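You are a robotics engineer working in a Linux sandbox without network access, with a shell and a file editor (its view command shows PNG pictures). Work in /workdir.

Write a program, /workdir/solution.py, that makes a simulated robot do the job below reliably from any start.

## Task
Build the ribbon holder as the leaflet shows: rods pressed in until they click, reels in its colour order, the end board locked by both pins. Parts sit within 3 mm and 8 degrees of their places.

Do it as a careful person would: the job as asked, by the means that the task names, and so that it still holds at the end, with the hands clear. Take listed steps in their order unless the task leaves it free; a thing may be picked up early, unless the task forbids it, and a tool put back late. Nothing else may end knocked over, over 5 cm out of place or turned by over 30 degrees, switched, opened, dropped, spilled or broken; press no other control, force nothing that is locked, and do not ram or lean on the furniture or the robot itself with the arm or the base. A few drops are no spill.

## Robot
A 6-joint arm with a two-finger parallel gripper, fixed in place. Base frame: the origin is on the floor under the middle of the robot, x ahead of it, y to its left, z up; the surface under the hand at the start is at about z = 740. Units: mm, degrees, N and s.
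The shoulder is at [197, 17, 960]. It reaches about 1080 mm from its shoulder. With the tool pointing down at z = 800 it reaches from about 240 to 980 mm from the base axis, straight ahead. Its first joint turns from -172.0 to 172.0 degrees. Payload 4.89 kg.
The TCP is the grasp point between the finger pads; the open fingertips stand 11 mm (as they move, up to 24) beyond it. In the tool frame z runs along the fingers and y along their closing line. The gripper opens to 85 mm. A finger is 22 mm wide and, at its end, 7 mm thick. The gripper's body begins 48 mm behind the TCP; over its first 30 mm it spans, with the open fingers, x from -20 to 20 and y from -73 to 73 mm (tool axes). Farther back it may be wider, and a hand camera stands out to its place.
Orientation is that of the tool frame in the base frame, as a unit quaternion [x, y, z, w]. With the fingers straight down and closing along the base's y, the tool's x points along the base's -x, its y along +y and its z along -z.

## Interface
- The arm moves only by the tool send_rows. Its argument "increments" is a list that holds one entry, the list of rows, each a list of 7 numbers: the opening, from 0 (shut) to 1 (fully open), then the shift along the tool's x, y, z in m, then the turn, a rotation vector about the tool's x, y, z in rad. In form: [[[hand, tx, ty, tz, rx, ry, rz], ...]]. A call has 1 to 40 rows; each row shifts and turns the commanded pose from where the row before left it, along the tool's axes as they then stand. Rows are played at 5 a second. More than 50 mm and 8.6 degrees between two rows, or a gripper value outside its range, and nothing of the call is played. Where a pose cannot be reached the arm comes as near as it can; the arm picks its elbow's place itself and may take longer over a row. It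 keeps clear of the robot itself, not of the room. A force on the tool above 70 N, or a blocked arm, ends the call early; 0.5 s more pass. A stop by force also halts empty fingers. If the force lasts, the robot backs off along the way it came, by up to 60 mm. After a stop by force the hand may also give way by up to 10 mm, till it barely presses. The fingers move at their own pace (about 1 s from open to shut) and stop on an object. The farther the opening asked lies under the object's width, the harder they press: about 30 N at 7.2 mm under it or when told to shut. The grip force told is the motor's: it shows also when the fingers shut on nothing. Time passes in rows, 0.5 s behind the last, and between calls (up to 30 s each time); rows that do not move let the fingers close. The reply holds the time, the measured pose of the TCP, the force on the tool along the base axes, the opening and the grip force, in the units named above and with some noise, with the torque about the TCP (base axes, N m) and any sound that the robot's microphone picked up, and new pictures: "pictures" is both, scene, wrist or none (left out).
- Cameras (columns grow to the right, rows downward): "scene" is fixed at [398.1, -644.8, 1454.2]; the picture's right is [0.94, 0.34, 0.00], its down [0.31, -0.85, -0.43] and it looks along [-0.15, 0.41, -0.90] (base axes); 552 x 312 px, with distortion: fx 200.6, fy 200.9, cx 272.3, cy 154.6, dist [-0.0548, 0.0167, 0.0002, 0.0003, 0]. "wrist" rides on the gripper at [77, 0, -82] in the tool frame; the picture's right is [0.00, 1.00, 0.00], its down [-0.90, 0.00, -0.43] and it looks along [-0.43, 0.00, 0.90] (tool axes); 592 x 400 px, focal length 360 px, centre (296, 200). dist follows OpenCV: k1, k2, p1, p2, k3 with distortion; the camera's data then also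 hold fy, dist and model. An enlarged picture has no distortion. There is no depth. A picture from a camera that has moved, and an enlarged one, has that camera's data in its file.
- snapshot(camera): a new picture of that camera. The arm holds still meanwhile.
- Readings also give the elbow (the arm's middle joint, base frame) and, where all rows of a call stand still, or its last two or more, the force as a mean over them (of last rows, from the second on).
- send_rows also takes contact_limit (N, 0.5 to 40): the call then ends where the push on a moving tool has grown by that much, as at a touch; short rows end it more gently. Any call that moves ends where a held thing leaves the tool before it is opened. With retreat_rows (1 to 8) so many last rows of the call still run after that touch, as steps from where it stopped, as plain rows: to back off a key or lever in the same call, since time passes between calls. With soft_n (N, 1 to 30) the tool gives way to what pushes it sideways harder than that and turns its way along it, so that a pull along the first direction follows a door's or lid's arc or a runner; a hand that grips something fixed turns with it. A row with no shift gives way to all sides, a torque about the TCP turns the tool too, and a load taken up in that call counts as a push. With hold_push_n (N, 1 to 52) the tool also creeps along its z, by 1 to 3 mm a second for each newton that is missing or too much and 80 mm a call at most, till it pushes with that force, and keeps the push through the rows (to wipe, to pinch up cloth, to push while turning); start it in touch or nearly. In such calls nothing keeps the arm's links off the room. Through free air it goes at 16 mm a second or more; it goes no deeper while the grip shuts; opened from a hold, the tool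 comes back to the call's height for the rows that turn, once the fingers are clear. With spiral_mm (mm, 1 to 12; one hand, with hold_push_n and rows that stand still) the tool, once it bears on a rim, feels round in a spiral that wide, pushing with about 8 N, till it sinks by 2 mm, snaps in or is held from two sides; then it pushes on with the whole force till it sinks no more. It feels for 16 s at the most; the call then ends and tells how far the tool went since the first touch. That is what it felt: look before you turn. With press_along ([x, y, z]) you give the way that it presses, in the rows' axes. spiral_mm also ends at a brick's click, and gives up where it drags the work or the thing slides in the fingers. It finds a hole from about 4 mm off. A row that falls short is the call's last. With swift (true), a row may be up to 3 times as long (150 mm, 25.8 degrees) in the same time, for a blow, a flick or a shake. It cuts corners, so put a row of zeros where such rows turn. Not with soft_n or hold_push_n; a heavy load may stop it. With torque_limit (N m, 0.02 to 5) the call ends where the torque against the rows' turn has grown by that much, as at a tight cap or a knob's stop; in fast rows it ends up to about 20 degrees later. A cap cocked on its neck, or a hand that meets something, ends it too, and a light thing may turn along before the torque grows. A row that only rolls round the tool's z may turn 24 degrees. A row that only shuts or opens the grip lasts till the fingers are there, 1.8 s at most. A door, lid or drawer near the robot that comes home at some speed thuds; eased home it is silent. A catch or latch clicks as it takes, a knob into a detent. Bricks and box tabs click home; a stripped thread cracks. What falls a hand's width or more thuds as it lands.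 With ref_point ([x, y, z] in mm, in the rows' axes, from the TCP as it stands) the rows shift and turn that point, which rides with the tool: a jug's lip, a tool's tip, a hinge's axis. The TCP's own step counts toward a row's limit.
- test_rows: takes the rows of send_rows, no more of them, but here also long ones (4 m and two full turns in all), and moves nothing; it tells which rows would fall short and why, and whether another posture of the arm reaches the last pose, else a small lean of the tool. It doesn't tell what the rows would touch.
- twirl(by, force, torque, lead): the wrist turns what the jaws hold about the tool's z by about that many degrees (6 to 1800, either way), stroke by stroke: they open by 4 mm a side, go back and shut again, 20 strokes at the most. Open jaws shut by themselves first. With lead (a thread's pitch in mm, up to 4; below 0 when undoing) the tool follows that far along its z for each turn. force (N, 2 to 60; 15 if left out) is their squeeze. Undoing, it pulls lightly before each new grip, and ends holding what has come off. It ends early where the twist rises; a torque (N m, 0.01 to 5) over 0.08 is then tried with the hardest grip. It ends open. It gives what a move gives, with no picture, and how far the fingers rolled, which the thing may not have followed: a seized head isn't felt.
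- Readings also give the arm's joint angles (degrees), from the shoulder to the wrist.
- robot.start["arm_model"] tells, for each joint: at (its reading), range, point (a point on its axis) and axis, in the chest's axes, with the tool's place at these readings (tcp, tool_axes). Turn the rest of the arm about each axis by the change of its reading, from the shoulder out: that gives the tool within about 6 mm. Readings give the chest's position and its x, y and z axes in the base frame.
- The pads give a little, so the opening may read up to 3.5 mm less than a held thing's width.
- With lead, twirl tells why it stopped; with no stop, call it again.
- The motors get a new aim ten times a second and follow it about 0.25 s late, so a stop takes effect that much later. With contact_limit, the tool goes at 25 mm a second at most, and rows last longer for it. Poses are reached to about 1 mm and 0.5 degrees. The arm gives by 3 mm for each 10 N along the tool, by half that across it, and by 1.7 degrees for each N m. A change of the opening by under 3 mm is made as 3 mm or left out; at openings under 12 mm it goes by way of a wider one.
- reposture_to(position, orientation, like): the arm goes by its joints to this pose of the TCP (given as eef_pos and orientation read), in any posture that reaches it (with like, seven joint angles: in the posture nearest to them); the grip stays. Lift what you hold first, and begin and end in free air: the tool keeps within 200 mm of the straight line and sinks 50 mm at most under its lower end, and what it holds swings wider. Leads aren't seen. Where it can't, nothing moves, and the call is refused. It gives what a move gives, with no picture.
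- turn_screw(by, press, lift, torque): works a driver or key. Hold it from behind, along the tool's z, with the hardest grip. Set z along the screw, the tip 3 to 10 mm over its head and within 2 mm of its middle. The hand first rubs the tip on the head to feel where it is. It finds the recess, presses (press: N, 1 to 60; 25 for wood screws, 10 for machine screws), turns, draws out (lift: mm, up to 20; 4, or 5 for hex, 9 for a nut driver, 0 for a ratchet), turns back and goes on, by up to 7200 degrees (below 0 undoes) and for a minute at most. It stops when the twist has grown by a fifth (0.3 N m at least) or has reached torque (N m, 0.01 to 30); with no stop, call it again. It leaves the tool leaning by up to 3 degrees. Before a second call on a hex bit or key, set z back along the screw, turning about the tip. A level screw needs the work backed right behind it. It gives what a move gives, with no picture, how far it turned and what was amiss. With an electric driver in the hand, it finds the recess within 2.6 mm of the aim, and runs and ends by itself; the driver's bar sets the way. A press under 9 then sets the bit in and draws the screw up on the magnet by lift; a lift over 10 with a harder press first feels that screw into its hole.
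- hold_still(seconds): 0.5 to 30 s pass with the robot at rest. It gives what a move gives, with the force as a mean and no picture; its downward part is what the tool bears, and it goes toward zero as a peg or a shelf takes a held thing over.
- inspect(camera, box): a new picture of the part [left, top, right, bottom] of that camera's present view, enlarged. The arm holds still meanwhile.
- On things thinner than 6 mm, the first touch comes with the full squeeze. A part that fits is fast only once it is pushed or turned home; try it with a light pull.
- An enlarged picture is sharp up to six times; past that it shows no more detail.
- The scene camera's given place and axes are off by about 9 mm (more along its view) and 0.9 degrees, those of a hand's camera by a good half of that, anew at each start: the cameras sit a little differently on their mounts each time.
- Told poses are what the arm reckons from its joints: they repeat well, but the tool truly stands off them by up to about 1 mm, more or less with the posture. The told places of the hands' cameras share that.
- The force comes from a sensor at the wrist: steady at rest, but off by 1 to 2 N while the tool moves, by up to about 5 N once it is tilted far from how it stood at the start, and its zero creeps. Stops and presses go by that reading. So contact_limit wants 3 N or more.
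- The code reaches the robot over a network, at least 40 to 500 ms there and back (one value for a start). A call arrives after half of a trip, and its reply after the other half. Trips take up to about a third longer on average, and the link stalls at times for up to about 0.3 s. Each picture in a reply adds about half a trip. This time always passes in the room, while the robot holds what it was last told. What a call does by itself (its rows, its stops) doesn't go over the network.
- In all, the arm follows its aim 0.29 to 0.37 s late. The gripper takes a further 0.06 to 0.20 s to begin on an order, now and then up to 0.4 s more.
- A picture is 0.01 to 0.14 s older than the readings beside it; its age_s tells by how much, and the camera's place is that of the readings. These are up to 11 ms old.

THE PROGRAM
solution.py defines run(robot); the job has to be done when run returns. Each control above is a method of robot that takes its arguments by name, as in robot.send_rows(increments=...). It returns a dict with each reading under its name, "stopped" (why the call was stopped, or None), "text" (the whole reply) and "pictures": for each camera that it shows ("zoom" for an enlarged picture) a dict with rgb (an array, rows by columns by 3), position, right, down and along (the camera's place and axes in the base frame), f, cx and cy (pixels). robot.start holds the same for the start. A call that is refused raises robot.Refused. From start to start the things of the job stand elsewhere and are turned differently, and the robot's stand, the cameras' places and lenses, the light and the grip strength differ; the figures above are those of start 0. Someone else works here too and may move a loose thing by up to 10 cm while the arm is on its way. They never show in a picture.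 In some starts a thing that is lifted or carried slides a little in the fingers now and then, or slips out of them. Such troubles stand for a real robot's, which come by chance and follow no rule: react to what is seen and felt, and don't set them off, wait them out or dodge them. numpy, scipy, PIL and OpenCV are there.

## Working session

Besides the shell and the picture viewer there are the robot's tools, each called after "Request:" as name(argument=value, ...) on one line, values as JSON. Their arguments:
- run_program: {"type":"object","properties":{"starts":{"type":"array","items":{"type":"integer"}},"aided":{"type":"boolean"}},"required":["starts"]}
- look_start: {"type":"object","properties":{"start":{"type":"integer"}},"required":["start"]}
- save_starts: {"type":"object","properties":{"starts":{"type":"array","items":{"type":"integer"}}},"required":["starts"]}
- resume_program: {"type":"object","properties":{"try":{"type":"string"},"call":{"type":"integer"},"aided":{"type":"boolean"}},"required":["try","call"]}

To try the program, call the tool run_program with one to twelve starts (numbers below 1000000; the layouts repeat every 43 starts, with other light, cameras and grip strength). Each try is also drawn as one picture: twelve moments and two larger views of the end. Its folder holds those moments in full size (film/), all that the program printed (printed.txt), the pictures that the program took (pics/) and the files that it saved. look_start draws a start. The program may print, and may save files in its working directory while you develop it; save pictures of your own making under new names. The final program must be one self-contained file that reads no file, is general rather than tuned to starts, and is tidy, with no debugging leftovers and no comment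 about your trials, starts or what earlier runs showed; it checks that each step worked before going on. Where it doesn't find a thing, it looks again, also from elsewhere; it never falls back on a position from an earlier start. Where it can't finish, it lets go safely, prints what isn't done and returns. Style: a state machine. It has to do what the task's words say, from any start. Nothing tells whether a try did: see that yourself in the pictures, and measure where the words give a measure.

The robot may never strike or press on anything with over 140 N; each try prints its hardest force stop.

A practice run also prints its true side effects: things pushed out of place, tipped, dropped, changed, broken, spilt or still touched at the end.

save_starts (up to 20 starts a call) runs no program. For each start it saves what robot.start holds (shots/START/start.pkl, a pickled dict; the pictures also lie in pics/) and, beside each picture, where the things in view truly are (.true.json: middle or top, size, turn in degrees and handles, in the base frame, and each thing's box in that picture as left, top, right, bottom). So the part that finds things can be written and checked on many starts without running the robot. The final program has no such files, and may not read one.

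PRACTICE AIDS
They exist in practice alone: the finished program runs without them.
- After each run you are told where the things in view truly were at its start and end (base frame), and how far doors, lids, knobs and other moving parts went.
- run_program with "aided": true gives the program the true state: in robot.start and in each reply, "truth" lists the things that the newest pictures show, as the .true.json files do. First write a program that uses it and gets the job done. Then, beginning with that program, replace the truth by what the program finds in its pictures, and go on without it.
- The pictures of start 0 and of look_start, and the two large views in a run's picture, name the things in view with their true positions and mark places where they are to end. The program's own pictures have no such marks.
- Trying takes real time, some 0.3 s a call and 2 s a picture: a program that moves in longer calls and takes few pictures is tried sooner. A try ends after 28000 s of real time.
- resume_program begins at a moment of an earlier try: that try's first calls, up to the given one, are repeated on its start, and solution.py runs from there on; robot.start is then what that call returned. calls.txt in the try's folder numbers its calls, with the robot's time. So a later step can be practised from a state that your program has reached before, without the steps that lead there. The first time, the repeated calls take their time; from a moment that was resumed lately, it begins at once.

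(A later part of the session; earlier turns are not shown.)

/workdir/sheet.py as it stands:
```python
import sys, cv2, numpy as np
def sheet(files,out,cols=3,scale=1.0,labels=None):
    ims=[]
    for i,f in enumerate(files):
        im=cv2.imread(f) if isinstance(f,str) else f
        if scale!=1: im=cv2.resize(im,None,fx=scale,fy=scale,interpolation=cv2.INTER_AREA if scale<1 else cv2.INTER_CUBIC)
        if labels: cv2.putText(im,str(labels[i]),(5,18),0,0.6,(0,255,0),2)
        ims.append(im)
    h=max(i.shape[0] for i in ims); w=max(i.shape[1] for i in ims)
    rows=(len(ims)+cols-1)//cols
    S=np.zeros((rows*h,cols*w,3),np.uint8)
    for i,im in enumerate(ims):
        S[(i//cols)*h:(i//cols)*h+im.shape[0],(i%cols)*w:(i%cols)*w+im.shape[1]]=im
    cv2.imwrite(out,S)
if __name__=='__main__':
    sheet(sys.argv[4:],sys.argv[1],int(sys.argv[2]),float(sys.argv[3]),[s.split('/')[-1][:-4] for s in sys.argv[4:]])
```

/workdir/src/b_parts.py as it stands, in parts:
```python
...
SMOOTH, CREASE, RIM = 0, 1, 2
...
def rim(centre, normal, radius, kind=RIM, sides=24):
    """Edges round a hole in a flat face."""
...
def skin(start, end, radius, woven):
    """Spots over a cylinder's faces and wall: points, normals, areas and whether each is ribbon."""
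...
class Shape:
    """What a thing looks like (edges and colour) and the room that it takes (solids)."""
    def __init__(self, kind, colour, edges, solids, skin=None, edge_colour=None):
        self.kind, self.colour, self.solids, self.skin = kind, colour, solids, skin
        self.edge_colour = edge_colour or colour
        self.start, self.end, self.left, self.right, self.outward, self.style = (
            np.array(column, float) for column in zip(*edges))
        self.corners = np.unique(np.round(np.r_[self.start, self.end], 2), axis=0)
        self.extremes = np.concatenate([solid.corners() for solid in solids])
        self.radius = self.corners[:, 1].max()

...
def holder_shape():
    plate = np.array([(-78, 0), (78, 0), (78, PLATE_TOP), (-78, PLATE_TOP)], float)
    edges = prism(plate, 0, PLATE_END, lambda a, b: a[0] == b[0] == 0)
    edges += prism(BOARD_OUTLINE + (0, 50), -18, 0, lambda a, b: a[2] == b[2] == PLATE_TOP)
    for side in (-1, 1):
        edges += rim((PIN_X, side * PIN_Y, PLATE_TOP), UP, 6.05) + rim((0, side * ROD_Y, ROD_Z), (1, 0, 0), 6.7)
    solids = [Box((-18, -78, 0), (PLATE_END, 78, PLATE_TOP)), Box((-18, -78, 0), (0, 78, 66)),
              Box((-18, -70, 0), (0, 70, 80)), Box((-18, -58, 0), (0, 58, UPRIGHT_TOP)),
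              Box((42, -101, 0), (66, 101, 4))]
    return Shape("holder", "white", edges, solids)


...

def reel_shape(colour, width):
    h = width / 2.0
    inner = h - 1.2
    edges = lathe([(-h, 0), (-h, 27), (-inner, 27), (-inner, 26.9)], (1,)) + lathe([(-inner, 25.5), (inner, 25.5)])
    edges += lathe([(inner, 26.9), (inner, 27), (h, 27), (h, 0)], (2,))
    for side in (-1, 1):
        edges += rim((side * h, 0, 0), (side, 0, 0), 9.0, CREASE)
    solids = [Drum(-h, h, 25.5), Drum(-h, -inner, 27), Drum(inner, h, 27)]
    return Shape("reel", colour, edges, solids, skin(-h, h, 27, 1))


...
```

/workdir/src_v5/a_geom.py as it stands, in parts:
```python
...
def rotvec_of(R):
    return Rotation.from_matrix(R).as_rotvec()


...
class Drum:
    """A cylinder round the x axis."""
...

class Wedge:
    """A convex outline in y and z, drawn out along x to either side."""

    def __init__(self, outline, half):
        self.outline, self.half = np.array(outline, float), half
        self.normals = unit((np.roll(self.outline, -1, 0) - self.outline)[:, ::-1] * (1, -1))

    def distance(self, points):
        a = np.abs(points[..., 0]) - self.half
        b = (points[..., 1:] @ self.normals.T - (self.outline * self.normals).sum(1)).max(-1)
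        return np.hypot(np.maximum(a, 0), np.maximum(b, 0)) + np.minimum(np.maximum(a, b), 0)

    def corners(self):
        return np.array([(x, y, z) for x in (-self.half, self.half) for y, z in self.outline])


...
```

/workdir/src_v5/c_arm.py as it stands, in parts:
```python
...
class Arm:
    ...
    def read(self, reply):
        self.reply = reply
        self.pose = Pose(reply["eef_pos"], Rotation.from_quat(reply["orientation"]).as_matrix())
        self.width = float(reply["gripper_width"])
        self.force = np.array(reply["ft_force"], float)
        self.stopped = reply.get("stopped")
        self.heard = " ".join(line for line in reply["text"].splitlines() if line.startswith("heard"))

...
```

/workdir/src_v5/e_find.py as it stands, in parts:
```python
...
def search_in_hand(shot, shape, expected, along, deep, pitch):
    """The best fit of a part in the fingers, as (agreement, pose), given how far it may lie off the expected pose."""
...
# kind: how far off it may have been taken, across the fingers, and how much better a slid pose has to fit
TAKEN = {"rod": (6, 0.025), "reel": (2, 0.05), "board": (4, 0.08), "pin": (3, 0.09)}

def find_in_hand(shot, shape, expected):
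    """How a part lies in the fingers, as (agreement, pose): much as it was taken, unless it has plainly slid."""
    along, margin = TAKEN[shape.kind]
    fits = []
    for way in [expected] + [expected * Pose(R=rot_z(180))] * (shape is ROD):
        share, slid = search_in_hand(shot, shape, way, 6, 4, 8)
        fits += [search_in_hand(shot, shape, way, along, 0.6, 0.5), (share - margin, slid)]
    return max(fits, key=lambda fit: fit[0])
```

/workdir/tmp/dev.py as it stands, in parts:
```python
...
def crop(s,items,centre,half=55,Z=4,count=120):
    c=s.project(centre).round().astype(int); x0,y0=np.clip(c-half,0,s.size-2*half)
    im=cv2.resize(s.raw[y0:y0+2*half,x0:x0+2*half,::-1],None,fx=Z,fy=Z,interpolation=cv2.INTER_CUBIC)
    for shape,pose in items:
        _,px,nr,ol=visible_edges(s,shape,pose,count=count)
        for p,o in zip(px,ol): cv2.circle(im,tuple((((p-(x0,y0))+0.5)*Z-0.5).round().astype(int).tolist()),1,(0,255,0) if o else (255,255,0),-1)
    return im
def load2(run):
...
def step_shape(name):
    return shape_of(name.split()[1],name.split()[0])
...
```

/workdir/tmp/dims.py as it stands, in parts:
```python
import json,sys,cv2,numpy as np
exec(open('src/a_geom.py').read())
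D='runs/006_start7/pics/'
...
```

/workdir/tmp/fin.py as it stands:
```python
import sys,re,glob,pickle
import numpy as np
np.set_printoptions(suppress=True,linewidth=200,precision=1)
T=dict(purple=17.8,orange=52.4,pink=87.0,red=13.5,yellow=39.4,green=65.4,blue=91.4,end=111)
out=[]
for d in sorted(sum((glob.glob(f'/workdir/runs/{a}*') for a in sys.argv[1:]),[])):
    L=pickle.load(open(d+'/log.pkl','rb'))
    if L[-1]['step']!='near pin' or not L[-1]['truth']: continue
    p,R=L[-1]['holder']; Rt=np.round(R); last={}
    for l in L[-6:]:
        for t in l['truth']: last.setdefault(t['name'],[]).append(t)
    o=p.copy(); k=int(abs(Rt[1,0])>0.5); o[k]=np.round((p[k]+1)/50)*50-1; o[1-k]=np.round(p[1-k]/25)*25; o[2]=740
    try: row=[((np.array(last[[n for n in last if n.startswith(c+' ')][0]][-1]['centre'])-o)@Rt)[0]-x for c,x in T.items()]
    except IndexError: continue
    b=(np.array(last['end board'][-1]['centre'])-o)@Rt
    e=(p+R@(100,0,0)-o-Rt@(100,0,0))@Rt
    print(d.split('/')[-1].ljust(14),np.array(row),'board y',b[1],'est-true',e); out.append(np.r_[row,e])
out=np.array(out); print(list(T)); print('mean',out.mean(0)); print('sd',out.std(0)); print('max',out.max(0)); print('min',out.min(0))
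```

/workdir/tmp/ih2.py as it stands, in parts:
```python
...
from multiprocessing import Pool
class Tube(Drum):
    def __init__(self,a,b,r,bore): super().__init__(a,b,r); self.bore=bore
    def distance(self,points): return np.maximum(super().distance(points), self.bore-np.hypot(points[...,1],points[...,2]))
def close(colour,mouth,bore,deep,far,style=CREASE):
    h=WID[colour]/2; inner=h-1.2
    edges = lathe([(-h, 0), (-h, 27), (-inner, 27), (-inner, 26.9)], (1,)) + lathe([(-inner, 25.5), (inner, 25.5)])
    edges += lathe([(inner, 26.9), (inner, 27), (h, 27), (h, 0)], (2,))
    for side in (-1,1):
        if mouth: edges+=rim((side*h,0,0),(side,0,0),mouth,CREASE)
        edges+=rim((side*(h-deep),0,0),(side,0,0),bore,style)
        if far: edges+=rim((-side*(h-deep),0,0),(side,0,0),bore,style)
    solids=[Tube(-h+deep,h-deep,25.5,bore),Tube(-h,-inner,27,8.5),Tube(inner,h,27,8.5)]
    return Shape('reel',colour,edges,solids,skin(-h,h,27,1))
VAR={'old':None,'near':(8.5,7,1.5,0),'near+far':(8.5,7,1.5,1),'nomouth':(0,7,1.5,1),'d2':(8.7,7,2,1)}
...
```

```bash
cat /tmp/bash_jobs.1000/fa5438731f0f/stdout /tmp/bash_jobs.1000/fa5438731f0f/stderr
```

```text
2
372
old       -1 share [0.41 0.57 0.67] mean [ 0.04  0.01 -0.04] sd [0.77 0.68 0.78] tilt rms 1.98 n>2.5 26 n pos>2 11
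old       0.02 share [0.41 0.57 0.67] mean [ 0.03  0.01 -0.03] sd [0.76 0.68 0.76] tilt rms 1.91 n>2.5 21 n pos>2 9
old       0.05 share [0.37 0.56 0.66] mean [ 0.03  0.01 -0.03] sd [0.74 0.69 0.75] tilt rms 1.94 n>2.5 22 n pos>2 10
old       0.08 share [0.37 0.56 0.66] mean [ 0.02  0.01 -0.04] sd [0.74 0.69 0.74] tilt rms 1.93 n>2.5 20 n pos>2 10
old       9 share [0.37 0.54 0.66] mean [ 0.03  0.01 -0.05] sd [0.74 0.69 0.73] tilt rms 2.05 n>2.5 30 n pos>2 10
near      -1 share [0.55 0.65 0.74] mean [0.12 0.01 0.08] sd [0.6  0.67 0.67] tilt rms 0.7 n>2.5 0 n pos>2 0
near      0.02 share [0.55 0.65 0.74] mean [0.1  0.01 0.07] sd [0.61 0.67 0.66] tilt rms 0.64 n>2.5 0 n pos>2 0
near      0.05 share [0.5  0.64 0.73] mean [0.09 0.01 0.06] sd [0.61 0.67 0.65] tilt rms 0.64 n>2.5 1 n pos>2 0
near      0.08 share [0.5  0.64 0.73] mean [0.09 0.01 0.06] sd [0.62 0.67 0.64] tilt rms 0.67 n>2.5 2 n pos>2 0
near      9 share [0.34 0.56 0.73] mean [ 0.03 -0.01  0.  ] sd [0.75 0.69 0.72] tilt rms 1.98 n>2.5 27 n pos>2 10
near+far  -1 share [0.52 0.65 0.74] mean [0.13 0.01 0.08] sd [0.6  0.67 0.67] tilt rms 0.72 n>2.5 0 n pos>2 0
near+far  0.02 share [0.52 0.65 0.74] mean [0.11 0.01 0.08] sd [0.62 0.67 0.64] tilt rms 0.66 n>2.5 0 n pos>2 0
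near+far  0.05 share [0.52 0.65 0.73] mean [0.11 0.   0.07] sd [0.62 0.67 0.64] tilt rms 0.62 n>2.5 0 n pos>2 0
near+far  0.08 share [0.52 0.64 0.73] mean [0.1  0.   0.07] sd [0.64 0.67 0.63] tilt rms 0.65 n>2.5 1 n pos>2 0
near+far  9 share [0.33 0.55 0.72] mean [ 0.04 -0.01  0.  ] sd [0.74 0.69 0.72] tilt rms 2.0 n>2.5 28 n pos>2 10
nomouth   -1 share [0.55 0.68 0.76] mean [0.13 0.01 0.06] sd [0.6  0.67 0.67] tilt rms 0.82 n>2.5 0 n pos>2 0
nomouth   0.02 share [0.55 0.67 0.76] mean [0.11 0.01 0.05] sd [0.62 0.67 0.65] tilt rms 0.76 n>2.5 1 n pos>2 0
nomouth   0.05 share [0.52 0.66 0.76] mean [0.11 0.   0.05] sd [0.62 0.67 0.65] tilt rms 0.74 n>2.5 2 n pos>2 0
nomouth   0.08 share [0.52 0.66 0.76] mean [0.1  0.01 0.04] sd [0.63 0.67 0.65] tilt rms 0.94 n>2.5 5 n pos>2 0
nomouth   9 share [0.35 0.61 0.75] mean [ 0.05 -0.01 -0.01] sd [0.74 0.69 0.71] tilt rms 2.01 n>2.5 29 n pos>2 9
d2        -1 share [0.48 0.61 0.7 ] mean [0.14 0.02 0.09] sd [0.61 0.67 0.66] tilt rms 0.71 n>2.5 0 n pos>2 0
d2        0.02 share [0.48 0.6  0.7 ] mean [0.12 0.01 0.08] sd [0.62 0.67 0.64] tilt rms 0.67 n>2.5 1 n pos>2 0
d2        0.05 share [0.48 0.6  0.69] mean [0.11 0.01 0.07] sd [0.63 0.67 0.64] tilt rms 0.65 n>2.5 2 n pos>2 0
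d2        0.08 share [0.41 0.6  0.69] mean [0.11 0.01 0.07] sd [0.63 0.67 0.64] tilt rms 0.69 n>2.5 4 n pos>2 0
d2        9 share [0.32 0.55 0.68] mean [ 0.04 -0.    0.01] sd [0.74 0.68 0.7 ] tilt rms 1.98 n>2.5 28 n pos>2 9

real	14m11.095s
user	22m38.811s
sys	4m50.844s
```

```bash
cd /workdir && python3 - <<'E'
def sub(p,old,new):
    s=open(p).read(); assert s.count(old)==1,(p,old); open(p,'w').write(s.replace(old,new))
sub('src/a_geom.py','''class Wedge:
''','''class Tube(Drum):
    """A cylinder with a bore."""

    def __init__(self, start, end, radius, bore):
        super().__init__(start, end, radius)
        self.bore = bore

    def distance(self, points):
        return np.maximum(super().distance(points), self.bore - np.hypot(points[..., 1], points[..., 2]))


class Wedge:
''')
sub('src/b_parts.py','''        self.edge_colour = edge_colour or colour
''','''        self.edge_colour, self.close_up = edge_colour or colour, self
''')
sub('src/b_parts.py','''def reel_shape(colour, width):
    h = width / 2.0
''','''def reel_shape(colour, width):
    """A reel. Seen close up, its bore shows a second edge, at the foot of the chamfer."""
    h = width / 2.0
''')
sub('src/b_parts.py','''    for side in (-1, 1):
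        edges += rim((side * h, 0, 0), (side, 0, 0), 9.0, CREASE)
    solids = [Drum(-h, h, 25.5), Drum(-h, -inner, 27), Drum(inner, h, 27)]
    return Shape("reel", colour, edges, solids, skin(-h, h, 27, 1))
''','''    bore = []
    for side in (-1, 1):
        edges += rim((side * h, 0, 0), (side, 0, 0), 8.5, CREASE)
        bore += rim((side * (h - 1.5), 0, 0), (side, 0, 0), 7.0, CREASE)
    solids = [Drum(-h, h, 25.5), Drum(-h, -inner, 27), Drum(inner, h, 27)]
    hollow = [Tube(1.5 - h, h - 1.5, 25.5, 7.0), Tube(-h, -inner, 27, 8.5), Tube(inner, h, 27, 8.5)]
    shape = Shape("reel", colour, edges, solids, skin(-h, h, 27, 1))
    shape.close_up = Shape("reel", colour, edges + bore, hollow, shape.skin)
    return shape
''')
sub('src/e_find.py','"reel": (2, 0.05)','"reel": (2, 0.03)')
sub('src/e_find.py','search_in_hand(shot, shape, way, 6, 4, 8)','search_in_hand(shot, shape.close_up, way, 6, 4, 8)')
sub('src/e_find.py','search_in_hand(shot, shape, way, along, 0.6, 0.5)','search_in_hand(shot, shape.close_up, way, along, 0.6, 0.5)')
E
./build.sh tmp/tail.py
cat > tmp/ih4.py <<'E'
import sys,re,glob
import numpy as np
np.set_printoptions(suppress=True,linewidth=200,precision=2)
def nums(s): return [float(x) for x in re.findall(r'-?\d+\.?\d*(?:e-?\d+)?',s)]
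rows={}
for d in sorted(sum((glob.glob(f'/workdir/runs/{a}*') for a in sys.argv[1:]),[])):
    for l in open(d+'/trace.txt'):
        if l.startswith('['): state=l.split(); continue
        if 'measure' in l and 'true-est' in l and state[2]=='carry':
            n=nums(l); rows.setdefault(state[-1],[]).append((d.split('/')[-1],state[3],n[0],n[5],*n[-4:]))
for k,r in rows.items():
    a=np.array([x[2:] for x in r]); print(k,len(a),'share min',a[:,0].min(),'true-est mean',a[:,2:5].mean(0),'sd',a[:,2:5].std(0),'max',np.abs(a[:,2:5]).max(0))
    for x in r:
        tilt=abs(x[-1]-90) if k in('rod','reel') else x[-1]
        if k!='board' and abs(abs(x[3])-tilt)>2.5 and abs(x[3])>1 or max(map(abs,x[4:7]))>2.3: print('    ',x)
E
python3 tmp/ih4.py 029 032 033 034 035 | grep -v -e purple -e orange -e pink -e "'red" -e yellow -e green -e blue
```

```text
rod 100 share min 0.9 true-est mean [-0.33  0.09  0.18] sd [0.65 0.67 0.55] max [1.9 1.6 1.6]
reel 370 share min 0.37 true-est mean [ 0.04  0.01 -0.02] sd [0.71 0.68 0.73] max [2.8 1.9 2.9]
board 54 share min 0.68 true-est mean [-0.23 -0.26  0.65] sd [0.55 0.59 0.76] max [1.6 2.7 2.2]
     ('029_start125', 'end', 0.79, -0.4, 0.2, -2.7, 0.3, 0.0)
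pin 107 share min 0.47 true-est mean [ 0.15 -0.04 -0.03] sd [0.63 0.58 0.6 ] max [2.  1.5 2.1]
```

Request:
run_program(starts=[161,164,165,166,167,168,173,174,175,176,177,178], aided=true)

```text
start 161: the program ran to its end; ended at 474 s after 271 calls; force stops 0; side effects: none; picture: runs/036_start161/film.png
truly, at the start (base frame, mm): locking pin middle [285.0, -574.0, 761.0], turned 20.0 degrees; locking pin middle [104.0, -614.0, 766.0], turned -179.0 degrees; end board middle [19.0, -557.0, 791.0], turned -179.0 degrees; red ribbon reel middle [723.0, -456.0, 776.0], turned 76.0 degrees; yellow ribbon reel middle [631.0, -357.0, 776.0], turned 76.0 degrees; green ribbon reel middle [782.0, -463.0, 776.0], turned 76.0 degrees; blue ribbon reel middle [703.0, -365.0, 776.0], turned 76.0 degrees; purple ribbon reel middle [602.0, -442.0, 776.0], turned 76.0 degrees; orange ribbon reel middle [774.0, -373.0, 776.0], turned 76.0 degrees; pink ribbon reel middle [664.0, -449.0, 776.0], turned 76.0 degrees; holder rod middle [117.0, -502.0, 771.0], turned -1.0 degrees; holder rod middle [118.0, -554.0, 771.0], turned -1.0 degrees
truly, at the end (base frame, mm): locking pin middle [372.0, -587.0, 764.0], turned 20.0 degrees; locking pin middle [372.0, -463.0, 764.0], turned -179.0 degrees; end board middle [388.0, -525.0, 790.0], turned 0.0 degrees; red ribbon reel middle [486.0, -487.0, 791.0], turned -89.0 degrees; yellow ribbon reel middle [461.0, -487.0, 791.0], turned -89.0 degrees; green ribbon reel middle [434.0, -487.0, 791.0], turned -90.0 degrees; blue ribbon reel middle [408.0, -487.0, 791.0], turned -89.0 degrees; purple ribbon reel middle [481.0, -563.0, 791.0], turned -88.0 degrees; orange ribbon reel middle [447.0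, -563.0, 791.0], turned 25.0 degrees; pink ribbon reel middle [412.0, -563.0, 791.0], turned -76.0 degrees; holder rod middle [443.0, -487.0, 792.0], turned -89.0 degrees; holder rod middle [443.0, -563.0, 792.0], turned -88.0 degrees; rod rest middle [91.0, -556.0, 755.0], turned -179.0 degrees; reel cradle middle [698.0, -409.0, 748.0], turned 173.0 degrees; ribbon holder leaflet middle [524.0, -818.0, 873.0], turned -165.0 degrees
The ribbon holder is built.

start 164: the program ran to its end; ended at 499 s after 263 calls; force stops 0; side effects: none; picture: runs/036_start164/film.png
truly, at the start (base frame, mm): locking pin middle [393.0, -522.0, 761.0], turned 111.0 degrees; locking pin middle [270.0, -613.0, 766.0], turned 179.0 degrees; end board middle [187.0, -554.0, 791.0], turned 179.0 degrees; red ribbon reel middle [844.0, -520.0, 776.0], turned 108.0 degrees; yellow ribbon reel middle [714.0, -485.0, 776.0], turned 108.0 degrees; green ribbon reel middle [898.0, -494.0, 776.0], turned 108.0 degrees; blue ribbon reel middle [779.0, -453.0, 776.0], turned 108.0 degrees; purple ribbon reel middle [734.0, -573.0, 776.0], turned 108.0 degrees; orange ribbon reel middle [844.0, -422.0, 776.0], turned 108.0 degrees; pink ribbon reel middle [791.0, -545.0, 776.0], turned 108.0 degrees; holder rod middle [286.0, -501.0, 771.0], turned -2.0 degrees; holder rod middle [285.0, -553.0, 771.0], turned -2.0 degrees
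truly, at the end (base frame, mm): locking pin middle [472.0, -587.0, 765.0], turned 111.0 degrees; locking pin middle [472.0, -463.0, 764.0], turned 180.0 degrees; end board middle [487.0, -526.0, 790.0], turned 0.0 degrees; red ribbon reel middle [586.0, -487.0, 791.0], turned 81.0 degrees; yellow ribbon reel middle [560.0, -487.0, 791.0], turned 78.0 degrees; green ribbon reel middle [534.0, -487.0, 791.0], turned -86.0 degrees; blue ribbon reel middle [507.0, -487.0, 791.0], turned -78.0 degrees; purple ribbon reel middle [582.0, -563.0, 791.0], turned 89.0 degrees; orange ribbon reel middle [546.0, -563.0, 791.0], turned -88.0 degrees; pink ribbon reel middle [512.0, -563.0, 791.0], turned 87.0 degrees; holder rod middle [543.0, -487.0, 792.0], turned 81.0 degrees; holder rod middle [543.0, -563.0, 792.0], turned -88.0 degrees; rod rest middle [259.0, -555.0, 755.0], turned 179.0 degrees; ribbon holder leaflet middle [446.0, -814.0, 873.0], turned 165.0 degrees; reel cradle middle [798.0, -493.0, 748.0], turned -154.0 degrees
The ribbon holder is built.

start 165: the program ran to its end; ended at 483 s after 268 calls; force stops 0; side effects: none; picture: runs/036_start165/film.png
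truly, at the start (base frame, mm): locking pin middle [187.0, -558.0, 766.0], turned -179.0 degrees; locking pin middle [137.0, -559.0, 766.0], turned -179.0 degrees; end board middle [52.0, -502.0, 791.0], turned -179.0 degrees; red ribbon reel middle [691.0, -416.0, 776.0], turned 72.0 degrees; yellow ribbon reel middle [606.0, -311.0, 776.0], turned 72.0 degrees; green ribbon reel middle [750.0, -426.0, 776.0], turned 72.0 degrees; blue ribbon reel middle [677.0, -324.0, 776.0], turned 72.0 degrees; purple ribbon reel middle [571.0, -395.0, 776.0], turned 72.0 degrees; orange ribbon reel middle [748.0, -336.0, 776.0], turned 72.0 degrees; pink ribbon reel middle [633.0, -406.0, 776.0], turned 72.0 degrees; holder rod middle [149.0, -447.0, 771.0], turned 0.0 degrees; holder rod middle [150.0, -499.0, 771.0], turned 0.0 degrees; rod rest middle [124.0, -501.0, 755.0], turned -179.0 degrees
truly, at the end (base frame, mm): locking pin middle [372.0, -413.0, 764.0], turned -179.0 degrees; locking pin middle [372.0, -537.0, 764.0], turned -179.0 degrees; end board middle [389.0, -475.0, 790.0], turned 180.0 degrees; red ribbon reel middle [486.0, -437.0, 791.0], turned -85.0 degrees; yellow ribbon reel middle [460.0, -437.0, 791.0], turned 81.0 degrees; green ribbon reel middle [434.0, -437.0, 791.0], turned 78.0 degrees; blue ribbon reel middle [408.0, -437.0, 791.0], turned 78.0 degrees; purple ribbon reel middle [482.0, -513.0, 791.0], turned 90.0 degrees; orange ribbon reel middle [447.0, -513.0, 791.0], turned 82.0 degrees; pink ribbon reel middle [412.0, -513.0, 791.0], turned 82.0 degrees; holder rod middle [443.0, -437.0, 792.0], turned 81.0 degrees; holder rod middle [443.0, -513.0, 792.0], turned 80.0 degrees; rod rest middle [124.0, -501.0, 755.0], turned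 -179.0 degrees; ribbon holder leaflet middle [364.0, -761.0, 873.0], turned 169.0 degrees; reel cradle middle [669.0, -367.0, 748.0], turned 170.0 degrees
The ribbon holder is built.

start 166: the program ran to its end; ended at 453 s after 261 calls; force stops 0; side effects: none; picture: runs/036_start166/film.png
truly, at the start (base frame, mm): locking pin middle [532.0, 352.0, 761.0], turned 44.0 degrees; locking pin middle [401.0, 257.0, 766.0], turned -99.0 degrees; end board middle [331.0, 183.0, 791.0], turned -99.0 degrees; red ribbon reel middle [464.0, 853.0, 776.0], turned -169.0 degrees; yellow ribbon reel middle [413.0, 728.0, 776.0], turned -169.0 degrees; green ribbon reel middle [444.0, 910.0, 776.0], turned -169.0 degrees; blue ribbon reel middle [390.0, 796.0, 776.0], turned -169.0 degrees; purple ribbon reel middle [502.0, 737.0, 776.0], turned -169.0 degrees; orange ribbon reel middle [367.0, 864.0, 776.0], turned -169.0 degrees; pink ribbon reel middle [482.0, 797.0, 776.0], turned -169.0 degrees; holder rod middle [292.0, 288.0, 771.0], turned 80.0 degrees; holder rod middle [344.0, 280.0, 771.0], turned 80.0 degrees; rod rest middle [342.0, 254.0, 755.0], turned -99.0 degrees
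truly, at the end (base frame, mm): locking pin middle [487.0, 472.0, 764.0], turned 44.0 degrees; locking pin middle [363.0, 472.0, 764.0], turned -98.0 degrees; end board middle [425.0, 487.0, 790.0], turned -90.0 degrees; red ribbon reel middle [387.0, 586.0, 791.0], turned 1.0 degrees; yellow ribbon reel middle [387.0, 561.0, 791.0], turned 170.0 degrees; green ribbon reel middle [387.0, 534.0, 791.0], turned 1.0 degrees; blue ribbon reel middle [387.0, 507.0, 791.0], turned 169.0 degrees; purple ribbon reel middle [463.0, 581.0, 791.0], turned 179.0 degrees; orange ribbon reel middle [463.0, 546.0, 791.0], turned 179.0 degrees; pink ribbon reel middle [463.0, 512.0, 791.0], turned 162.0 degrees; holder rod middle [387.0, 543.0, 792.0], turned 172.0 degrees; holder rod middle [463.0, 543.0, 792.0], turned 149.0 degrees; rod rest middle [342.0, 254.0, 755.0], turned -99.0 degrees; ribbon holder leaflet middle [706.0, 549.0, 873.0], turned -78.0 degrees; reel cradle middle [431.0, 810.0, 748.0], turned -71.0 degrees
The ribbon holder is built.

start 167: the program ran to its end; ended at 487 s after 266 calls; force stops 0; side effects: none; picture: runs/036_start167/film.png
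truly, at the start (base frame, mm): locking pin middle [496.0, 363.0, 761.0], turned -142.0 degrees; locking pin middle [628.0, 295.0, 761.0], turned -87.0 degrees; end board middle [332.0, 168.0, 791.0], turned -98.0 degrees; red ribbon reel middle [503.0, 807.0, 776.0], turned 170.0 degrees; yellow ribbon reel middle [411.0, 709.0, 776.0], turned 170.0 degrees; green ribbon reel middle [506.0, 867.0, 776.0], turned 170.0 degrees; blue ribbon reel middle [414.0, 781.0, 776.0], turned 170.0 degrees; purple ribbon reel middle [498.0, 685.0, 776.0], turned 170.0 degrees; orange ribbon reel middle [417.0, 853.0, 776.0], turned 170.0 degrees; pink ribbon reel middle [500.0, 748.0, 776.0], turned 170.0 degrees; holder rod middle [293.0, 273.0, 771.0], turned 80.0 degrees; holder rod middle [345.0, 266.0, 771.0], turned 80.0 degrees; rod rest middle [343.0, 239.0, 755.0], turned -98.0 degrees
truly, at the end (base frame, mm): locking pin middle [487.0, 472.0, 764.0], turned -142.0 degrees; locking pin middle [363.0, 472.0, 764.0], turned -89.0 degrees; end board middle [425.0, 488.0, 790.0], turned -90.0 degrees; red ribbon reel middle [387.0, 586.0, 791.0], turned 1.0 degrees; yellow ribbon reel middle [387.0, 561.0, 791.0], turned 7.0 degrees; green ribbon reel middle [387.0, 534.0, 791.0], turned 1.0 degrees; blue ribbon reel middle [387.0, 507.0, 791.0], turned 22.0 degrees; purple ribbon reel middle [463.0, 582.0, 791.0], turned 179.0 degrees; orange ribbon reel middle [463.0, 547.0, 791.0], turned 179.0 degrees; pink ribbon reel middle [463.0, 512.0, 791.0], turned 179.0 degrees; holder rod middle [387.0, 543.0, 792.0], turned 39.0 degrees; holder rod middle [463.0, 543.0, 792.0], turned 179.0 degrees; rod rest middle [343.0, 239.0, 755.0], turned -98.0 degrees; ribbon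 holder leaflet middle [709.0, 554.0, 873.0], turned -104.0 degrees; reel cradle middle [458.0, 779.0, 748.0], turned -92.0 degrees
The ribbon holder is built.

start 168: the program ran to its end; ended at 521 s after 275 calls; force stops 0; side effects: none; picture: runs/036_start168/film.png
truly, at the start (base frame, mm): locking pin middle [251.0, -575.0, 761.0], turned 14.0 degrees; locking pin middle [93.0, -575.0, 766.0], turned -164.0 degrees; end board middle [-4.0, -542.0, 791.0], turned -164.0 degrees; red ribbon reel middle [646.0, -537.0, 776.0], turned 95.0 degrees; yellow ribbon reel middle [527.0, -473.0, 776.0], turned 95.0 degrees; green ribbon reel middle [705.0, -524.0, 776.0], turned 95.0 degrees; blue ribbon reel middle [598.0, -457.0, 776.0], turned 95.0 degrees; purple ribbon reel middle [527.0, -563.0, 776.0], turned 95.0 degrees; orange ribbon reel middle [668.0, -442.0, 776.0], turned 95.0 degrees; pink ribbon reel middle [588.0, -550.0, 776.0], turned 95.0 degrees; holder rod middle [76.0, -463.0, 771.0], turned 15.0 degrees; holder rod middle [90.0, -513.0, 771.0], turned 15.0 degrees
truly, at the end (base frame, mm): locking pin middle [322.0, -637.0, 764.0], turned 14.0 degrees; locking pin middle [322.0, -513.0, 764.0], turned -179.0 degrees; end board middle [338.0, -575.0, 790.0], turned -180.0 degrees; red ribbon reel middle [436.0, -537.0, 791.0], turned -89.0 degrees; yellow ribbon reel middle [409.0, -537.0, 791.0], turned -90.0 degrees; green ribbon reel middle [383.0, -537.0, 791.0], turned -89.0 degrees; blue ribbon reel middle [357.0, -537.0, 791.0], turned -89.0 degrees; purple ribbon reel middle [431.0, -613.0, 791.0], turned -30.0 degrees; orange ribbon reel middle [397.0, -613.0, 791.0], turned 90.0 degrees; pink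 ribbon reel middle [361.0, -613.0, 791.0], turned 90.0 degrees; holder rod middle [393.0, -537.0, 792.0], turned -89.0 degrees; holder rod middle [393.0, -613.0, 792.0], turned -71.0 degrees; rod rest middle [66.0, -522.0, 755.0], turned -164.0 degrees; ribbon holder leaflet middle [271.0, -819.0, 873.0], turned 173.0 degrees; reel cradle middle [607.0, -500.0, 748.0], turned -167.0 degrees
The ribbon holder is built.

start 173: the program ran to its end; ended at 528 s after 280 calls; force stops 0; side effects: none; picture: runs/036_start173/film.png
truly, at the start (base frame, mm): locking pin middle [197.0, -558.0, 761.0], turned 110.0 degrees; locking pin middle [96.0, -615.0, 761.0], turned -163.0 degrees; end board middle [114.0, -348.0, 791.0], turned 165.0 degrees; red ribbon reel middle [734.0, -447.0, 776.0], turned 70.0 degrees; yellow ribbon reel middle [654.0, -339.0, 776.0], turned 70.0 degrees; green ribbon reel middle [793.0, -461.0, 776.0], turned 70.0 degrees; blue ribbon reel middle [724.0, -355.0, 776.0], turned 70.0 degrees; purple ribbon reel middle [615.0, -421.0, 776.0], turned 70.0 degrees; orange ribbon reel middle [794.0, -371.0, 776.0], turned 70.0 degrees; pink ribbon reel middle [676.0, -435.0, 776.0], turned 70.0 degrees; holder rod middle [223.0, -320.0, 771.0], turned -17.0 degrees; holder rod middle [210.0, -371.0, 771.0], turned -17.0 degrees; rod rest middle [184.0, -366.0, 755.0], turned 165.0 degrees
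truly, at the end (base frame, mm): locking pin middle [372.0, -537.0, 764.0], turned 110.0 degrees; locking pin middle [372.0, -413.0, 764.0], turned -164.0 degrees; end board middle [388.0, -475.0, 790.0], turned 0.0 degrees; red ribbon reel middle [486.0, -437.0, 791.0], turned 86.0 degrees; yellow ribbon reel middle [461.0, -437.0, 791.0], turned 86.0 degrees; green ribbon reel middle [434.0, -437.0, 791.0], turned -90.0 degrees; blue ribbon reel middle [407.0, -437.0, 791.0], turned 86.0 degrees; purple ribbon reel middle [482.0, -513.0, 791.0], turned 88.0 degrees; orange ribbon reel middle [447.0, -513.0, 791.0], turned 90.0 degrees; pink ribbon reel middle [412.0, -513.0, 791.0], turned 89.0 degrees; holder rod middle [443.0, -437.0, 792.0], turned 86.0 degrees; holder rod middle [443.0, -513.0, 792.0], turned -27.0 degrees; rod rest middle [184.0, -366.0, 755.0], turned 165.0 degrees; ribbon holder leaflet middle [535.0, -762.0, 873.0], turned -176.0 degrees; reel cradle middle [714.0, -398.0, 748.0], turned 167.0 degrees
The ribbon holder is built.

start 174: the program ran to its end; ended at 601 s after 291 calls; force stops 0; side effects: none; picture: runs/036_start174/film.png
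truly, at the start (base frame, mm): locking pin middle [446.0, -584.0, 761.0], turned -28.0 degrees; locking pin middle [266.0, -624.0, 761.0], turned 95.0 degrees; end board middle [218.0, -484.0, 791.0], turned 176.0 degrees; red ribbon reel middle [889.0, -435.0, 776.0], turned 86.0 degrees; yellow ribbon reel middle [781.0, -354.0, 776.0], turned 86.0 degrees; green ribbon reel middle [948.0, -431.0, 776.0], turned 86.0 degrees; blue ribbon reel middle [853.0, -349.0, 776.0], turned 86.0 degrees; purple ribbon reel middle [767.0, -443.0, 776.0], turned 86.0 degrees; orange ribbon reel middle [924.0, -344.0, 776.0], turned 86.0 degrees; pink ribbon reel middle [830.0, -439.0, 776.0], turned 86.0 degrees; holder rod middle [320.0, -438.0, 771.0], turned -6.0 degrees; holder rod middle [316.0, -490.0, 771.0], turned -6.0 degrees; rod rest middle [290.0, -490.0, 755.0], turned 176.0 degrees; pom-pom packet middle [-5.0, -445.0, 749.0], turned -102.0 degrees
truly, at the end (base frame, mm): locking pin middle [522.0, -587.0, 764.0], turned -27.0 degrees; locking pin middle [522.0, -463.0, 764.0], turned 95.0 degrees; end board middle [538.0, -526.0, 790.0], turned 0.0 degrees; red ribbon reel middle [636.0, -487.0, 791.0], turned -90.0 degrees; yellow ribbon reel middle [610.0, -487.0, 791.0], turned -90.0 degrees; green ribbon reel middle [583.0, -487.0, 791.0], turned -89.0 degrees; blue ribbon reel middle [557.0, -487.0, 791.0], turned -89.0 degrees; purple ribbon reel middle [632.0, -563.0, 791.0], turned -84.0 degrees; orange ribbon reel middle [597.0, -563.0, 791.0], turned 90.0 degrees; pink ribbon reel middle [562.0, -563.0, 791.0], turned 74.0 degrees; holder rod middle [593.0, -487.0, 792.0], turned -83.0 degrees; holder rod middle [593.0, -563.0, 792.0], turned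 -85.0 degrees; rod rest middle [290.0, -490.0, 755.0], turned 176.0 degrees; ribbon holder leaflet middle [608.0, -820.0, 873.0], turned 167.0 degrees; reel cradle middle [856.0, -393.0, 748.0], turned -176.0 degrees
The ribbon holder is built.

start 175: the program ran to its end; ended at 507 s after 275 calls; force stops 0; side effects: none; picture: runs/036_start175/film.png
truly, at the start (base frame, mm): locking pin middle [326.0, -656.0, 761.0], turned -107.0 degrees; locking pin middle [247.0, -609.0, 761.0], turned 102.0 degrees; end board middle [102.0, -425.0, 791.0], turned -180.0 degrees; red ribbon reel middle [745.0, -513.0, 776.0], turned 51.0 degrees; yellow ribbon reel middle [704.0, -385.0, 776.0], turned 51.0 degrees; green ribbon reel middle [797.0, -544.0, 776.0], turned 51.0 degrees; blue ribbon reel middle [765.0, -422.0, 776.0], turned 51.0 degrees; purple ribbon reel middle [641.0, -450.0, 776.0], turned 51.0 degrees; orange ribbon reel middle [827.0, -460.0, 776.0], turned 51.0 degrees; pink ribbon reel middle [695.0, -483.0, 776.0], turned 51.0 degrees; holder rod middle [200.0, -370.0, 771.0], turned -2.0 degrees; holder rod middle [200.0, -422.0, 771.0], turned -2.0 degrees
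truly, at the end (base frame, mm): locking pin middle [422.0, -463.0, 764.0], turned -107.0 degrees; locking pin middle [422.0, -587.0, 764.0], turned 102.0 degrees; end board middle [438.0, -525.0, 790.0], turned -180.0 degrees; red ribbon reel middle [536.0, -487.0, 791.0], turned 89.0 degrees; yellow ribbon reel middle [510.0, -487.0, 791.0], turned -89.0 degrees; green ribbon reel middle [484.0, -487.0, 791.0], turned 14.0 degrees; blue ribbon reel middle [457.0, -487.0, 791.0], turned -88.0 degrees; purple ribbon reel middle [532.0, -563.0, 791.0], turned 89.0 degrees; orange ribbon reel middle [496.0, -563.0, 791.0], turned 89.0 degrees; pink ribbon reel middle [463.0, -563.0, 791.0], turned 82.0 degrees; holder rod middle [493.0, -487.0, 792.0], turned 89.0 degrees; holder rod middle [493.0, -563.0, 792.0], turned 79.0 degrees; rod rest middle [174.0, -424.0, 755.0], turned -180.0 degrees; reel cradle middle [742.0, -460.0, 748.0], turned 149.0 degrees; ribbon holder leaflet middle [598.0, -812.0, 873.0], turned -169.0 degrees
The ribbon holder is built.

start 176: the program ran to its end; ended at 496 s after 263 calls; force stops 0; side effects: none; picture: runs/036_start176/film.png
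truly, at the start (base frame, mm): locking pin middle [609.0, 263.0, 761.0], turned 79.0 degrees; locking pin middle [416.0, 176.0, 766.0], turned -84.0 degrees; end board middle [367.0, 86.0, 791.0], turned -84.0 degrees; red ribbon reel middle [390.0, 722.0, 776.0], turned 178.0 degrees; yellow ribbon reel middle [313.0, 612.0, 776.0], turned 178.0 degrees; green ribbon reel middle [384.0, 782.0, 776.0], turned 178.0 degrees; blue ribbon reel middle [306.0, 683.0, 776.0], turned 178.0 degrees; purple ribbon reel middle [403.0, 601.0, 776.0], turned 178.0 degrees; orange ribbon reel middle [299.0, 755.0, 776.0], turned 178.0 degrees; pink ribbon reel middle [396.0, 663.0, 776.0], turned 178.0 degrees; holder rod middle [303.0, 178.0, 771.0], turned 95.0 degrees; holder rod middle [355.0, 184.0, 771.0], turned 95.0 degrees; reel cradle middle [350.0, 688.0, 748.0], turned -84.0 degrees
truly, at the end (base frame, mm): locking pin middle [487.0, 372.0, 764.0], turned 79.0 degrees; locking pin middle [363.0, 372.0, 764.0], turned -85.0 degrees; end board middle [426.0, 387.0, 790.0], turned -90.0 degrees; red ribbon reel middle [387.0, 486.0, 791.0], turned 1.0 degrees; yellow ribbon reel middle [387.0, 460.0, 791.0], turned 1.0 degrees; green ribbon reel middle [387.0, 434.0, 791.0], turned 1.0 degrees; blue ribbon reel middle [387.0, 407.0, 791.0], turned 9.0 degrees; purple ribbon reel middle [463.0, 482.0, 791.0], turned 180.0 degrees; orange ribbon reel middle [463.0, 447.0, 791.0], turned 6.0 degrees; pink ribbon reel middle [463.0, 412.0, 791.0], turned 167.0 degrees; holder rod middle [387.0, 443.0, 792.0], turned 10.0 degrees; holder rod middle [463.0, 443.0, 792.0], turned 5.0 degrees; rod rest middle [359.0, 158.0, 755.0], turned -84.0 degrees; ribbon holder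 leaflet middle [662.0, 526.0, 873.0], turned -85.0 degrees; reel cradle middle [350.0, 688.0, 748.0], turned -84.0 degrees
The ribbon holder is built.

start 177: the program ran to its end; ended at 467 s after 271 calls; force stops 0; side effects: none; picture: runs/036_start177/film.png
truly, at the start (base frame, mm): locking pin middle [218.0, -572.0, 761.0], turned -103.0 degrees; locking pin middle [171.0, -457.0, 766.0], turned -178.0 degrees; end board middle [85.0, -402.0, 791.0], turned -178.0 degrees; red ribbon reel middle [802.0, -575.0, 776.0], turned 87.0 degrees; yellow ribbon reel middle [693.0, -496.0, 776.0], turned 87.0 degrees; green ribbon reel middle [862.0, -570.0, 776.0], turned 87.0 degrees; blue ribbon reel middle [764.0, -490.0, 776.0], turned 87.0 degrees; purple ribbon reel middle [680.0, -586.0, 776.0], turned 87.0 degrees; orange ribbon reel middle [836.0, -484.0, 776.0], turned 87.0 degrees; pink ribbon reel middle [743.0, -581.0, 776.0], turned 87.0 degrees; holder rod middle [182.0, -345.0, 771.0], turned 0.0 degrees; holder rod middle [183.0, -397.0, 771.0], turned 0.0 degrees; rod rest middle [157.0, -399.0, 755.0], turned -178.0 degrees
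truly, at the end (base frame, mm): locking pin middle [422.0, -537.0, 764.0], turned -104.0 degrees; locking pin middle [422.0, -413.0, 764.0], turned -178.0 degrees; end board middle [438.0, -475.0, 790.0], turned -180.0 degrees; red ribbon reel middle [536.0, -437.0, 791.0], turned -89.0 degrees; yellow ribbon reel middle [509.0, -437.0, 791.0], turned 24.0 degrees; green ribbon reel middle [483.0, -437.0, 791.0], turned -89.0 degrees; blue ribbon reel middle [457.0, -437.0, 791.0], turned -89.0 degrees; purple ribbon reel middle [531.0, -513.0, 791.0], turned -85.0 degrees; orange ribbon reel middle [496.0, -513.0, 791.0], turned 90.0 degrees; pink ribbon reel middle [461.0, -513.0, 791.0], turned -84.0 degrees; holder rod middle [493.0, -437.0, 792.0], turned 30.0 degrees; holder rod middle [493.0, -513.0, 792.0], turned -85.0 degrees; rod rest middle [157.0, -399.0, 755.0], turned -178.0 degrees; ribbon holder leaflet middle [478.0, -801.0, 873.0], turned 179.0 degrees; reel cradle middle [768.0, -534.0, 748.0], turned -175.0 degrees
The ribbon holder is built.

start 178: the program ran to its end; ended at 531 s after 283 calls; force stops 0; side effects: none; picture: runs/036_start178/film.png
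truly, at the start (base frame, mm): locking pin middle [610.0, -231.0, 761.0], turned -42.0 degrees; locking pin middle [592.0, -282.0, 761.0], turned -174.0 degrees; end board middle [461.0, -403.0, 791.0], turned -86.0 degrees; red ribbon reel middle [665.0, 314.0, 776.0], turned 175.0 degrees; yellow ribbon reel middle [582.0, 208.0, 776.0], turned 175.0 degrees; green ribbon reel middle [663.0, 374.0, 776.0], turned 175.0 degrees; blue ribbon reel middle [579.0, 280.0, 776.0], turned 175.0 degrees; purple ribbon reel middle [671.0, 192.0, 776.0], turned 175.0 degrees; orange ribbon reel middle [575.0, 352.0, 776.0], turned 175.0 degrees; pink ribbon reel middle [668.0, 255.0, 776.0], turned 175.0 degrees; holder rod middle [400.0, -308.0, 771.0], turned 92.0 degrees; holder rod middle [452.0, -305.0, 771.0], turned 92.0 degrees; ribbon holder leaflet middle [818.0, -90.0, 873.0], turned -96.0 degrees; reel cradle middle [623.0, 282.0, 748.0], turned -87.0 degrees
truly, at the end (base frame, mm): locking pin middle [637.0, -78.0, 764.0], turned -42.0 degrees; locking pin middle [513.0, -78.0, 764.0], turned -175.0 degrees; end board middle [575.0, -63.0, 790.0], turned -90.0 degrees; red ribbon reel middle [537.0, 36.0, 791.0], turned 0.0 degrees; yellow ribbon reel middle [537.0, 10.0, 791.0], turned 1.0 degrees; green ribbon reel middle [537.0, -16.0, 791.0], turned 1.0 degrees; blue ribbon reel middle [537.0, -41.0, 791.0], turned 1.0 degrees; purple ribbon reel middle [613.0, 32.0, 791.0], turned 5.0 degrees; orange ribbon reel middle [613.0, -4.0, 791.0], turned 177.0 degrees; pink ribbon reel middle [613.0, -39.0, 791.0], turned 6.0 degrees; holder rod middle [537.0, -7.0, 792.0], turned 1.0 degrees; holder rod middle [613.0, -7.0, 792.0], turned 4.0 degrees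; rod rest middle [456.0, -331.0, 755.0], turned -86.0 degrees; ribbon holder leaflet middle [818.0, -90.0, 873.0], turned -96.0 degrees; reel cradle middle [623.0, 282.0, 748.0], turned -87.0 degrees
The ribbon holder is built.
```

```bash
cd /workdir; python3 tmp/fin.py 036 | tail -5; python3 tmp/ih4.py 036; python3 odd.py 036 | cut -c1-190
```

```text
['purple', 'orange', 'pink', 'red', 'yellow', 'green', 'blue', 'end']
mean [-0.5  0.   0.2 -0.5 -0.6 -0.2  0.3  0.2 -0.2 -0.  -0.1]
sd [0.5 0.5 0.6 0.  0.7 0.4 0.6 0.6 0.6 0.4 0.6]
max [ 0.2  0.6  1.  -0.5  0.6  0.6  0.6  1.   0.7  0.6  0.8]
min [-0.8 -0.4 -1.  -0.5 -1.4 -0.4 -1.4 -1.  -1.3 -0.8 -1.6]
rod 24 share min 0.95 true-est mean [0.21 0.08 0.16] sd [0.52 0.45 0.54] max [1.5 0.9 1.4]
reel 87 share min 0.64 true-est mean [ 0.61  0.23 -0.17] sd [0.66 0.49 0.61] max [2.3 1.3 1.9]
board 12 share min 0.71 true-est mean [ 0.04 -0.07  0.43] sd [0.31 0.4  0.83] max [0.6 1.  1.8]
pin 25 share min 0.51 true-est mean [ 0.08 -0.15 -0.27] sd [0.53 0.51 1.16] max [1.4 1.  5. ]
     ('036_start174', 'far', 0.64, -3.2, 1.4, 0.0, -5.0, 0.0)
== 036_start161 cpu 21.97422 [474s c271] report 
== 036_start164 cpu 23.94160 [498s c263] report 
== 036_start165 cpu 23.36139 [483s c268] report 
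== 036_start166 cpu 23.35429 [453s c261] report 
== 036_start167 cpu 24.23511 [487s c266] report 
== 036_start168 cpu 24.39060 [521s c275] report 
== 036_start173 cpu 28.81040 [528s c280] report 
   [18s c14] survey  | discover reel pink None
   [40s c26] approach far rod | confirm True rod [ 287.5 -103.8   31. ] moved [0.9 0.2] axis [ 55.4 -14.5   0.3] true-est [ 2.6  0.3 -0.1] tilt 90
   [75s c46] search near rod
   [75s c46] search near rod | discover rod pale wood (array([ 275.6, -154.1,   30.9]), 3, array([ 55.4, -14.5,   0.4])) true-est [ 1.6 -0.4 -0. ] tilt 90
   [199s c111] search pink reel
   [199s c111] search pink reel | discover reel pink (array([-177.6,  -40.9,   35.4]), 3, array([ 56. , -12.2,   0.3])) true-est [ 1.7  1.4 -1.4] tilt 90
== 036_start174 cpu 26.85134 [601s c291] report 
   [322s c161] locate green reel | confirm False reel [-299.5  -95.6   13.5] moved [0. 0.] axis [-0.2  0.3 57.3] true-est [ 0.2  1.8 21.3] tilt 90
   [326s c163] search green reel
   [326s c163] search green reel | discover reel green (array([-299.7,  -93.6,   34.2]), 3, array([-57.1,  -4.3,  -0.1])) true-est [ 0.4 -0.3  0.6] tilt 90
   [486s c241] carry far pin | measure 0.64 shift [ 2.4 -0.2 -4.7] turn [ 0.6 -3.2  0.3] holder [0.3 0.  0. ] w 17.5 true-est [ 1.4  0.  -5. ] tilt 0
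   [490s c243] put_down far pin
   [490s c243] put_down far pin | measure 0.86 shift [-0.1 -0.   0.4] turn [-0.   0.2  0.1] holder [-0. -0.  0.] w 17.5 true-est [ 1.3  0.  -4.4] tilt 3
== 036_start175 cpu 27.84084 [507s c275] report 
   [18s c14] survey  | discover reel pink None
   [178s c104] search pink reel
   [178s c104] search pink reel | discover reel pink (array([-146. ,  -43. ,   36.1]), 3, array([-49.2,  29.4,  -0.3])) true-est [-0.6  0.7 -0.4] tilt 90
== 036_start176 cpu 23.45068 [496s c263] report 
== 036_start177 cpu 24.83307 [467s c271] report 
== 036_start178 cpu 27.39826 [531s c283] report 
   [218s c129] carry red reel | measure 0.65 shift [-0.4 -0.1  0.3] turn [-0.1 -4.   0.1] holder [-0.8 -0.1 -0. ] w 53.6 true-est [-0.2 -0.4  0.1] tilt 94
   [259s c151] carry yellow reel | measure 0.75 shift [-0.2 -0.2  0.5] turn [-0.1 -3.7  0. ] holder [-0.9 -0.1  0.2] w 53.6 true-est [ 0.   0.  -0.3] tilt 94
   [259s c151] carry yellow reel | measure 0.77 shift [0.4 0.1 0.5] turn [-0.1 -3.6 -0.1] holder [-0.8 -0.1 -0.1] w 53.3 true-est [-0.4 -0.4 -0.2] tilt 94
   [372s c211] carry end board | EXC Slipped stopped in row 5: the held thing left the tool; the commanded pose is now the measured one
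   [374s c213] after_slip end board
   [378s c215] search end board
   [378s c215] search end board | discover board white (array([ 452.1, -112.5,   50.4]), 3, array([-57.2,  -4. ,   0.2])) true-est [0.1 0.1 0.6] tilt 0
```

```bash
cd /workdir && sed -n '/locate far pin/,/let_go/p' runs/036_start174/trace.txt | cut -c1-170; cat > tmp/ih1.py <<'E'
exec(open('/workdir/tmp/dev.py').read())
ims=[]
for run,steps in (('036_start174',('far pin',)),):
    S=load2(run)
    for st in steps:
      for s in [s for s in S if s.tag in('carry','put_down') and s.step==st][:2]:
        shape=step_shape(st); e=s.tool*s.held
        a=search_in_hand(s,shape,e,TAKEN['pin'][0],0.6,0.5); b=search_in_hand(s,shape,e,6,4,8)
        print(run,st,a[0],b[0],np.degrees(rotvec_of(s.tool.R.T@b[1].R@e.R.T@s.tool.R)))
        ims.append(np.hstack([crop(s,it,e.p,half=80,Z=3,count=200) for it in ([],[(shape,a[1])],[(shape,b[1])])]))
cv2.imwrite('/workdir/tmp/ih1.png',np.vstack(ims[:2]))
E
OMP_NUM_THREADS=1 python3 tmp/ih1.py
```

```text
[468s c233] locate far pin
     confirm True pin [203.   59.5  21.3] moved [0.3 0.5] axis [-0.1 -0.2 57.3] true-est [-0.2 -0.6 -0.3] tilt 0
[472s c235] approach far pin
     confirm True pin [202.9  59.   21.4] moved [0.5 0.4] axis [-0.4 -0.  57.3] true-est [-0.1 -0.1 -0.3] tilt 0
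     grasp mounts 17 34 tcp [213.3  59.   42.7] z [-3.   0.  -9.5] y [-0. 10.  0.]
[477s c237] take far pin
     rows 10 lim 5 tcp [213.3  58.8  43.1] off None F [ 0.3 -0.1  1. ] w 34.3  []
     rows 6 lim 20 tcp [213.   59.6  64.7] off [91.9 59.3 -7.5] F [ 0.7  0.5 -0.6] w 17.5  []
[486s c241] carry far pin
     measure 0.64 shift [ 2.4 -0.2 -4.7] turn [ 0.6 -3.2  0.3] holder [0.3 0.  0. ] w 17.5 true-est [ 1.4  0.  -5. ] tilt 0
[490s c243] put_down far pin
     measure 0.86 shift [-0.1 -0.   0.4] turn [-0.   0.2  0.1] holder [-0. -0.  0.] w 17.5 true-est [ 1.3  0.  -4.4] tilt 3
     rows 20 lim 4 tcp [381.9 230.8  42.7] off None F [-0.2  0.7  0.7] w 17.5 stopped in row 14: the force on the tool changed by as much as was ask []
[509s c252] next_step far pin
[509s c252] locate far pin
     confirm True pin [369.2 231.7  21.4] moved [1.8 0.3] axis [-0.1 -0.1 57.3] true-est [-0.3  0.2 -0.3] tilt 0
[514s c254] approach far pin
     confirm True pin [369.6 231.3  21.4] moved [0.5 0.4] axis [-0.5 -0.  57.3] true-est [-0.7  0.5 -0.4] tilt 0
     grasp mounts 17 34 tcp [379.9 231.3  42.8] z [-3.   0.  -9.5] y [-0. 10.  0.]
[519s c256] take far pin
     rows 10 lim 5 tcp [380.1 231.3  42.3] off None F [0.4 0.5 0.6] w 34.1  []
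     rows 6 lim 20 tcp [379.7 231.6  64.2] off None F [ 0.2 -0.2 -0.3] w 17.5  []
[527s c260] carry far pin
     measure 0.69 shift [-0.2  0.  -0.1] turn [0.4 0.2 0.1] holder [ 0.1 -0.1 -0.1] w 17.5 true-est [-0.  -0.2  0.1] tilt 1
[537s c265] fit_pin far pin
     rows 15 lim 8 tcp [137.4  62.   45.2] off [-0.1  0.3 -0.1] F [-0.6  0.   1.6] w 17.5 stopped in row 15: the force on the tool changed by as much as was ask []
[541s c266] let_go far pin
036_start174 far pin 0.6276795827277724 0.7265464062834466 [ 0.6 -3.2  0.3]
036_start174 far pin 0.8590431776348405 0.8880235134409409 [-0.1  3.5 -0.1]
```

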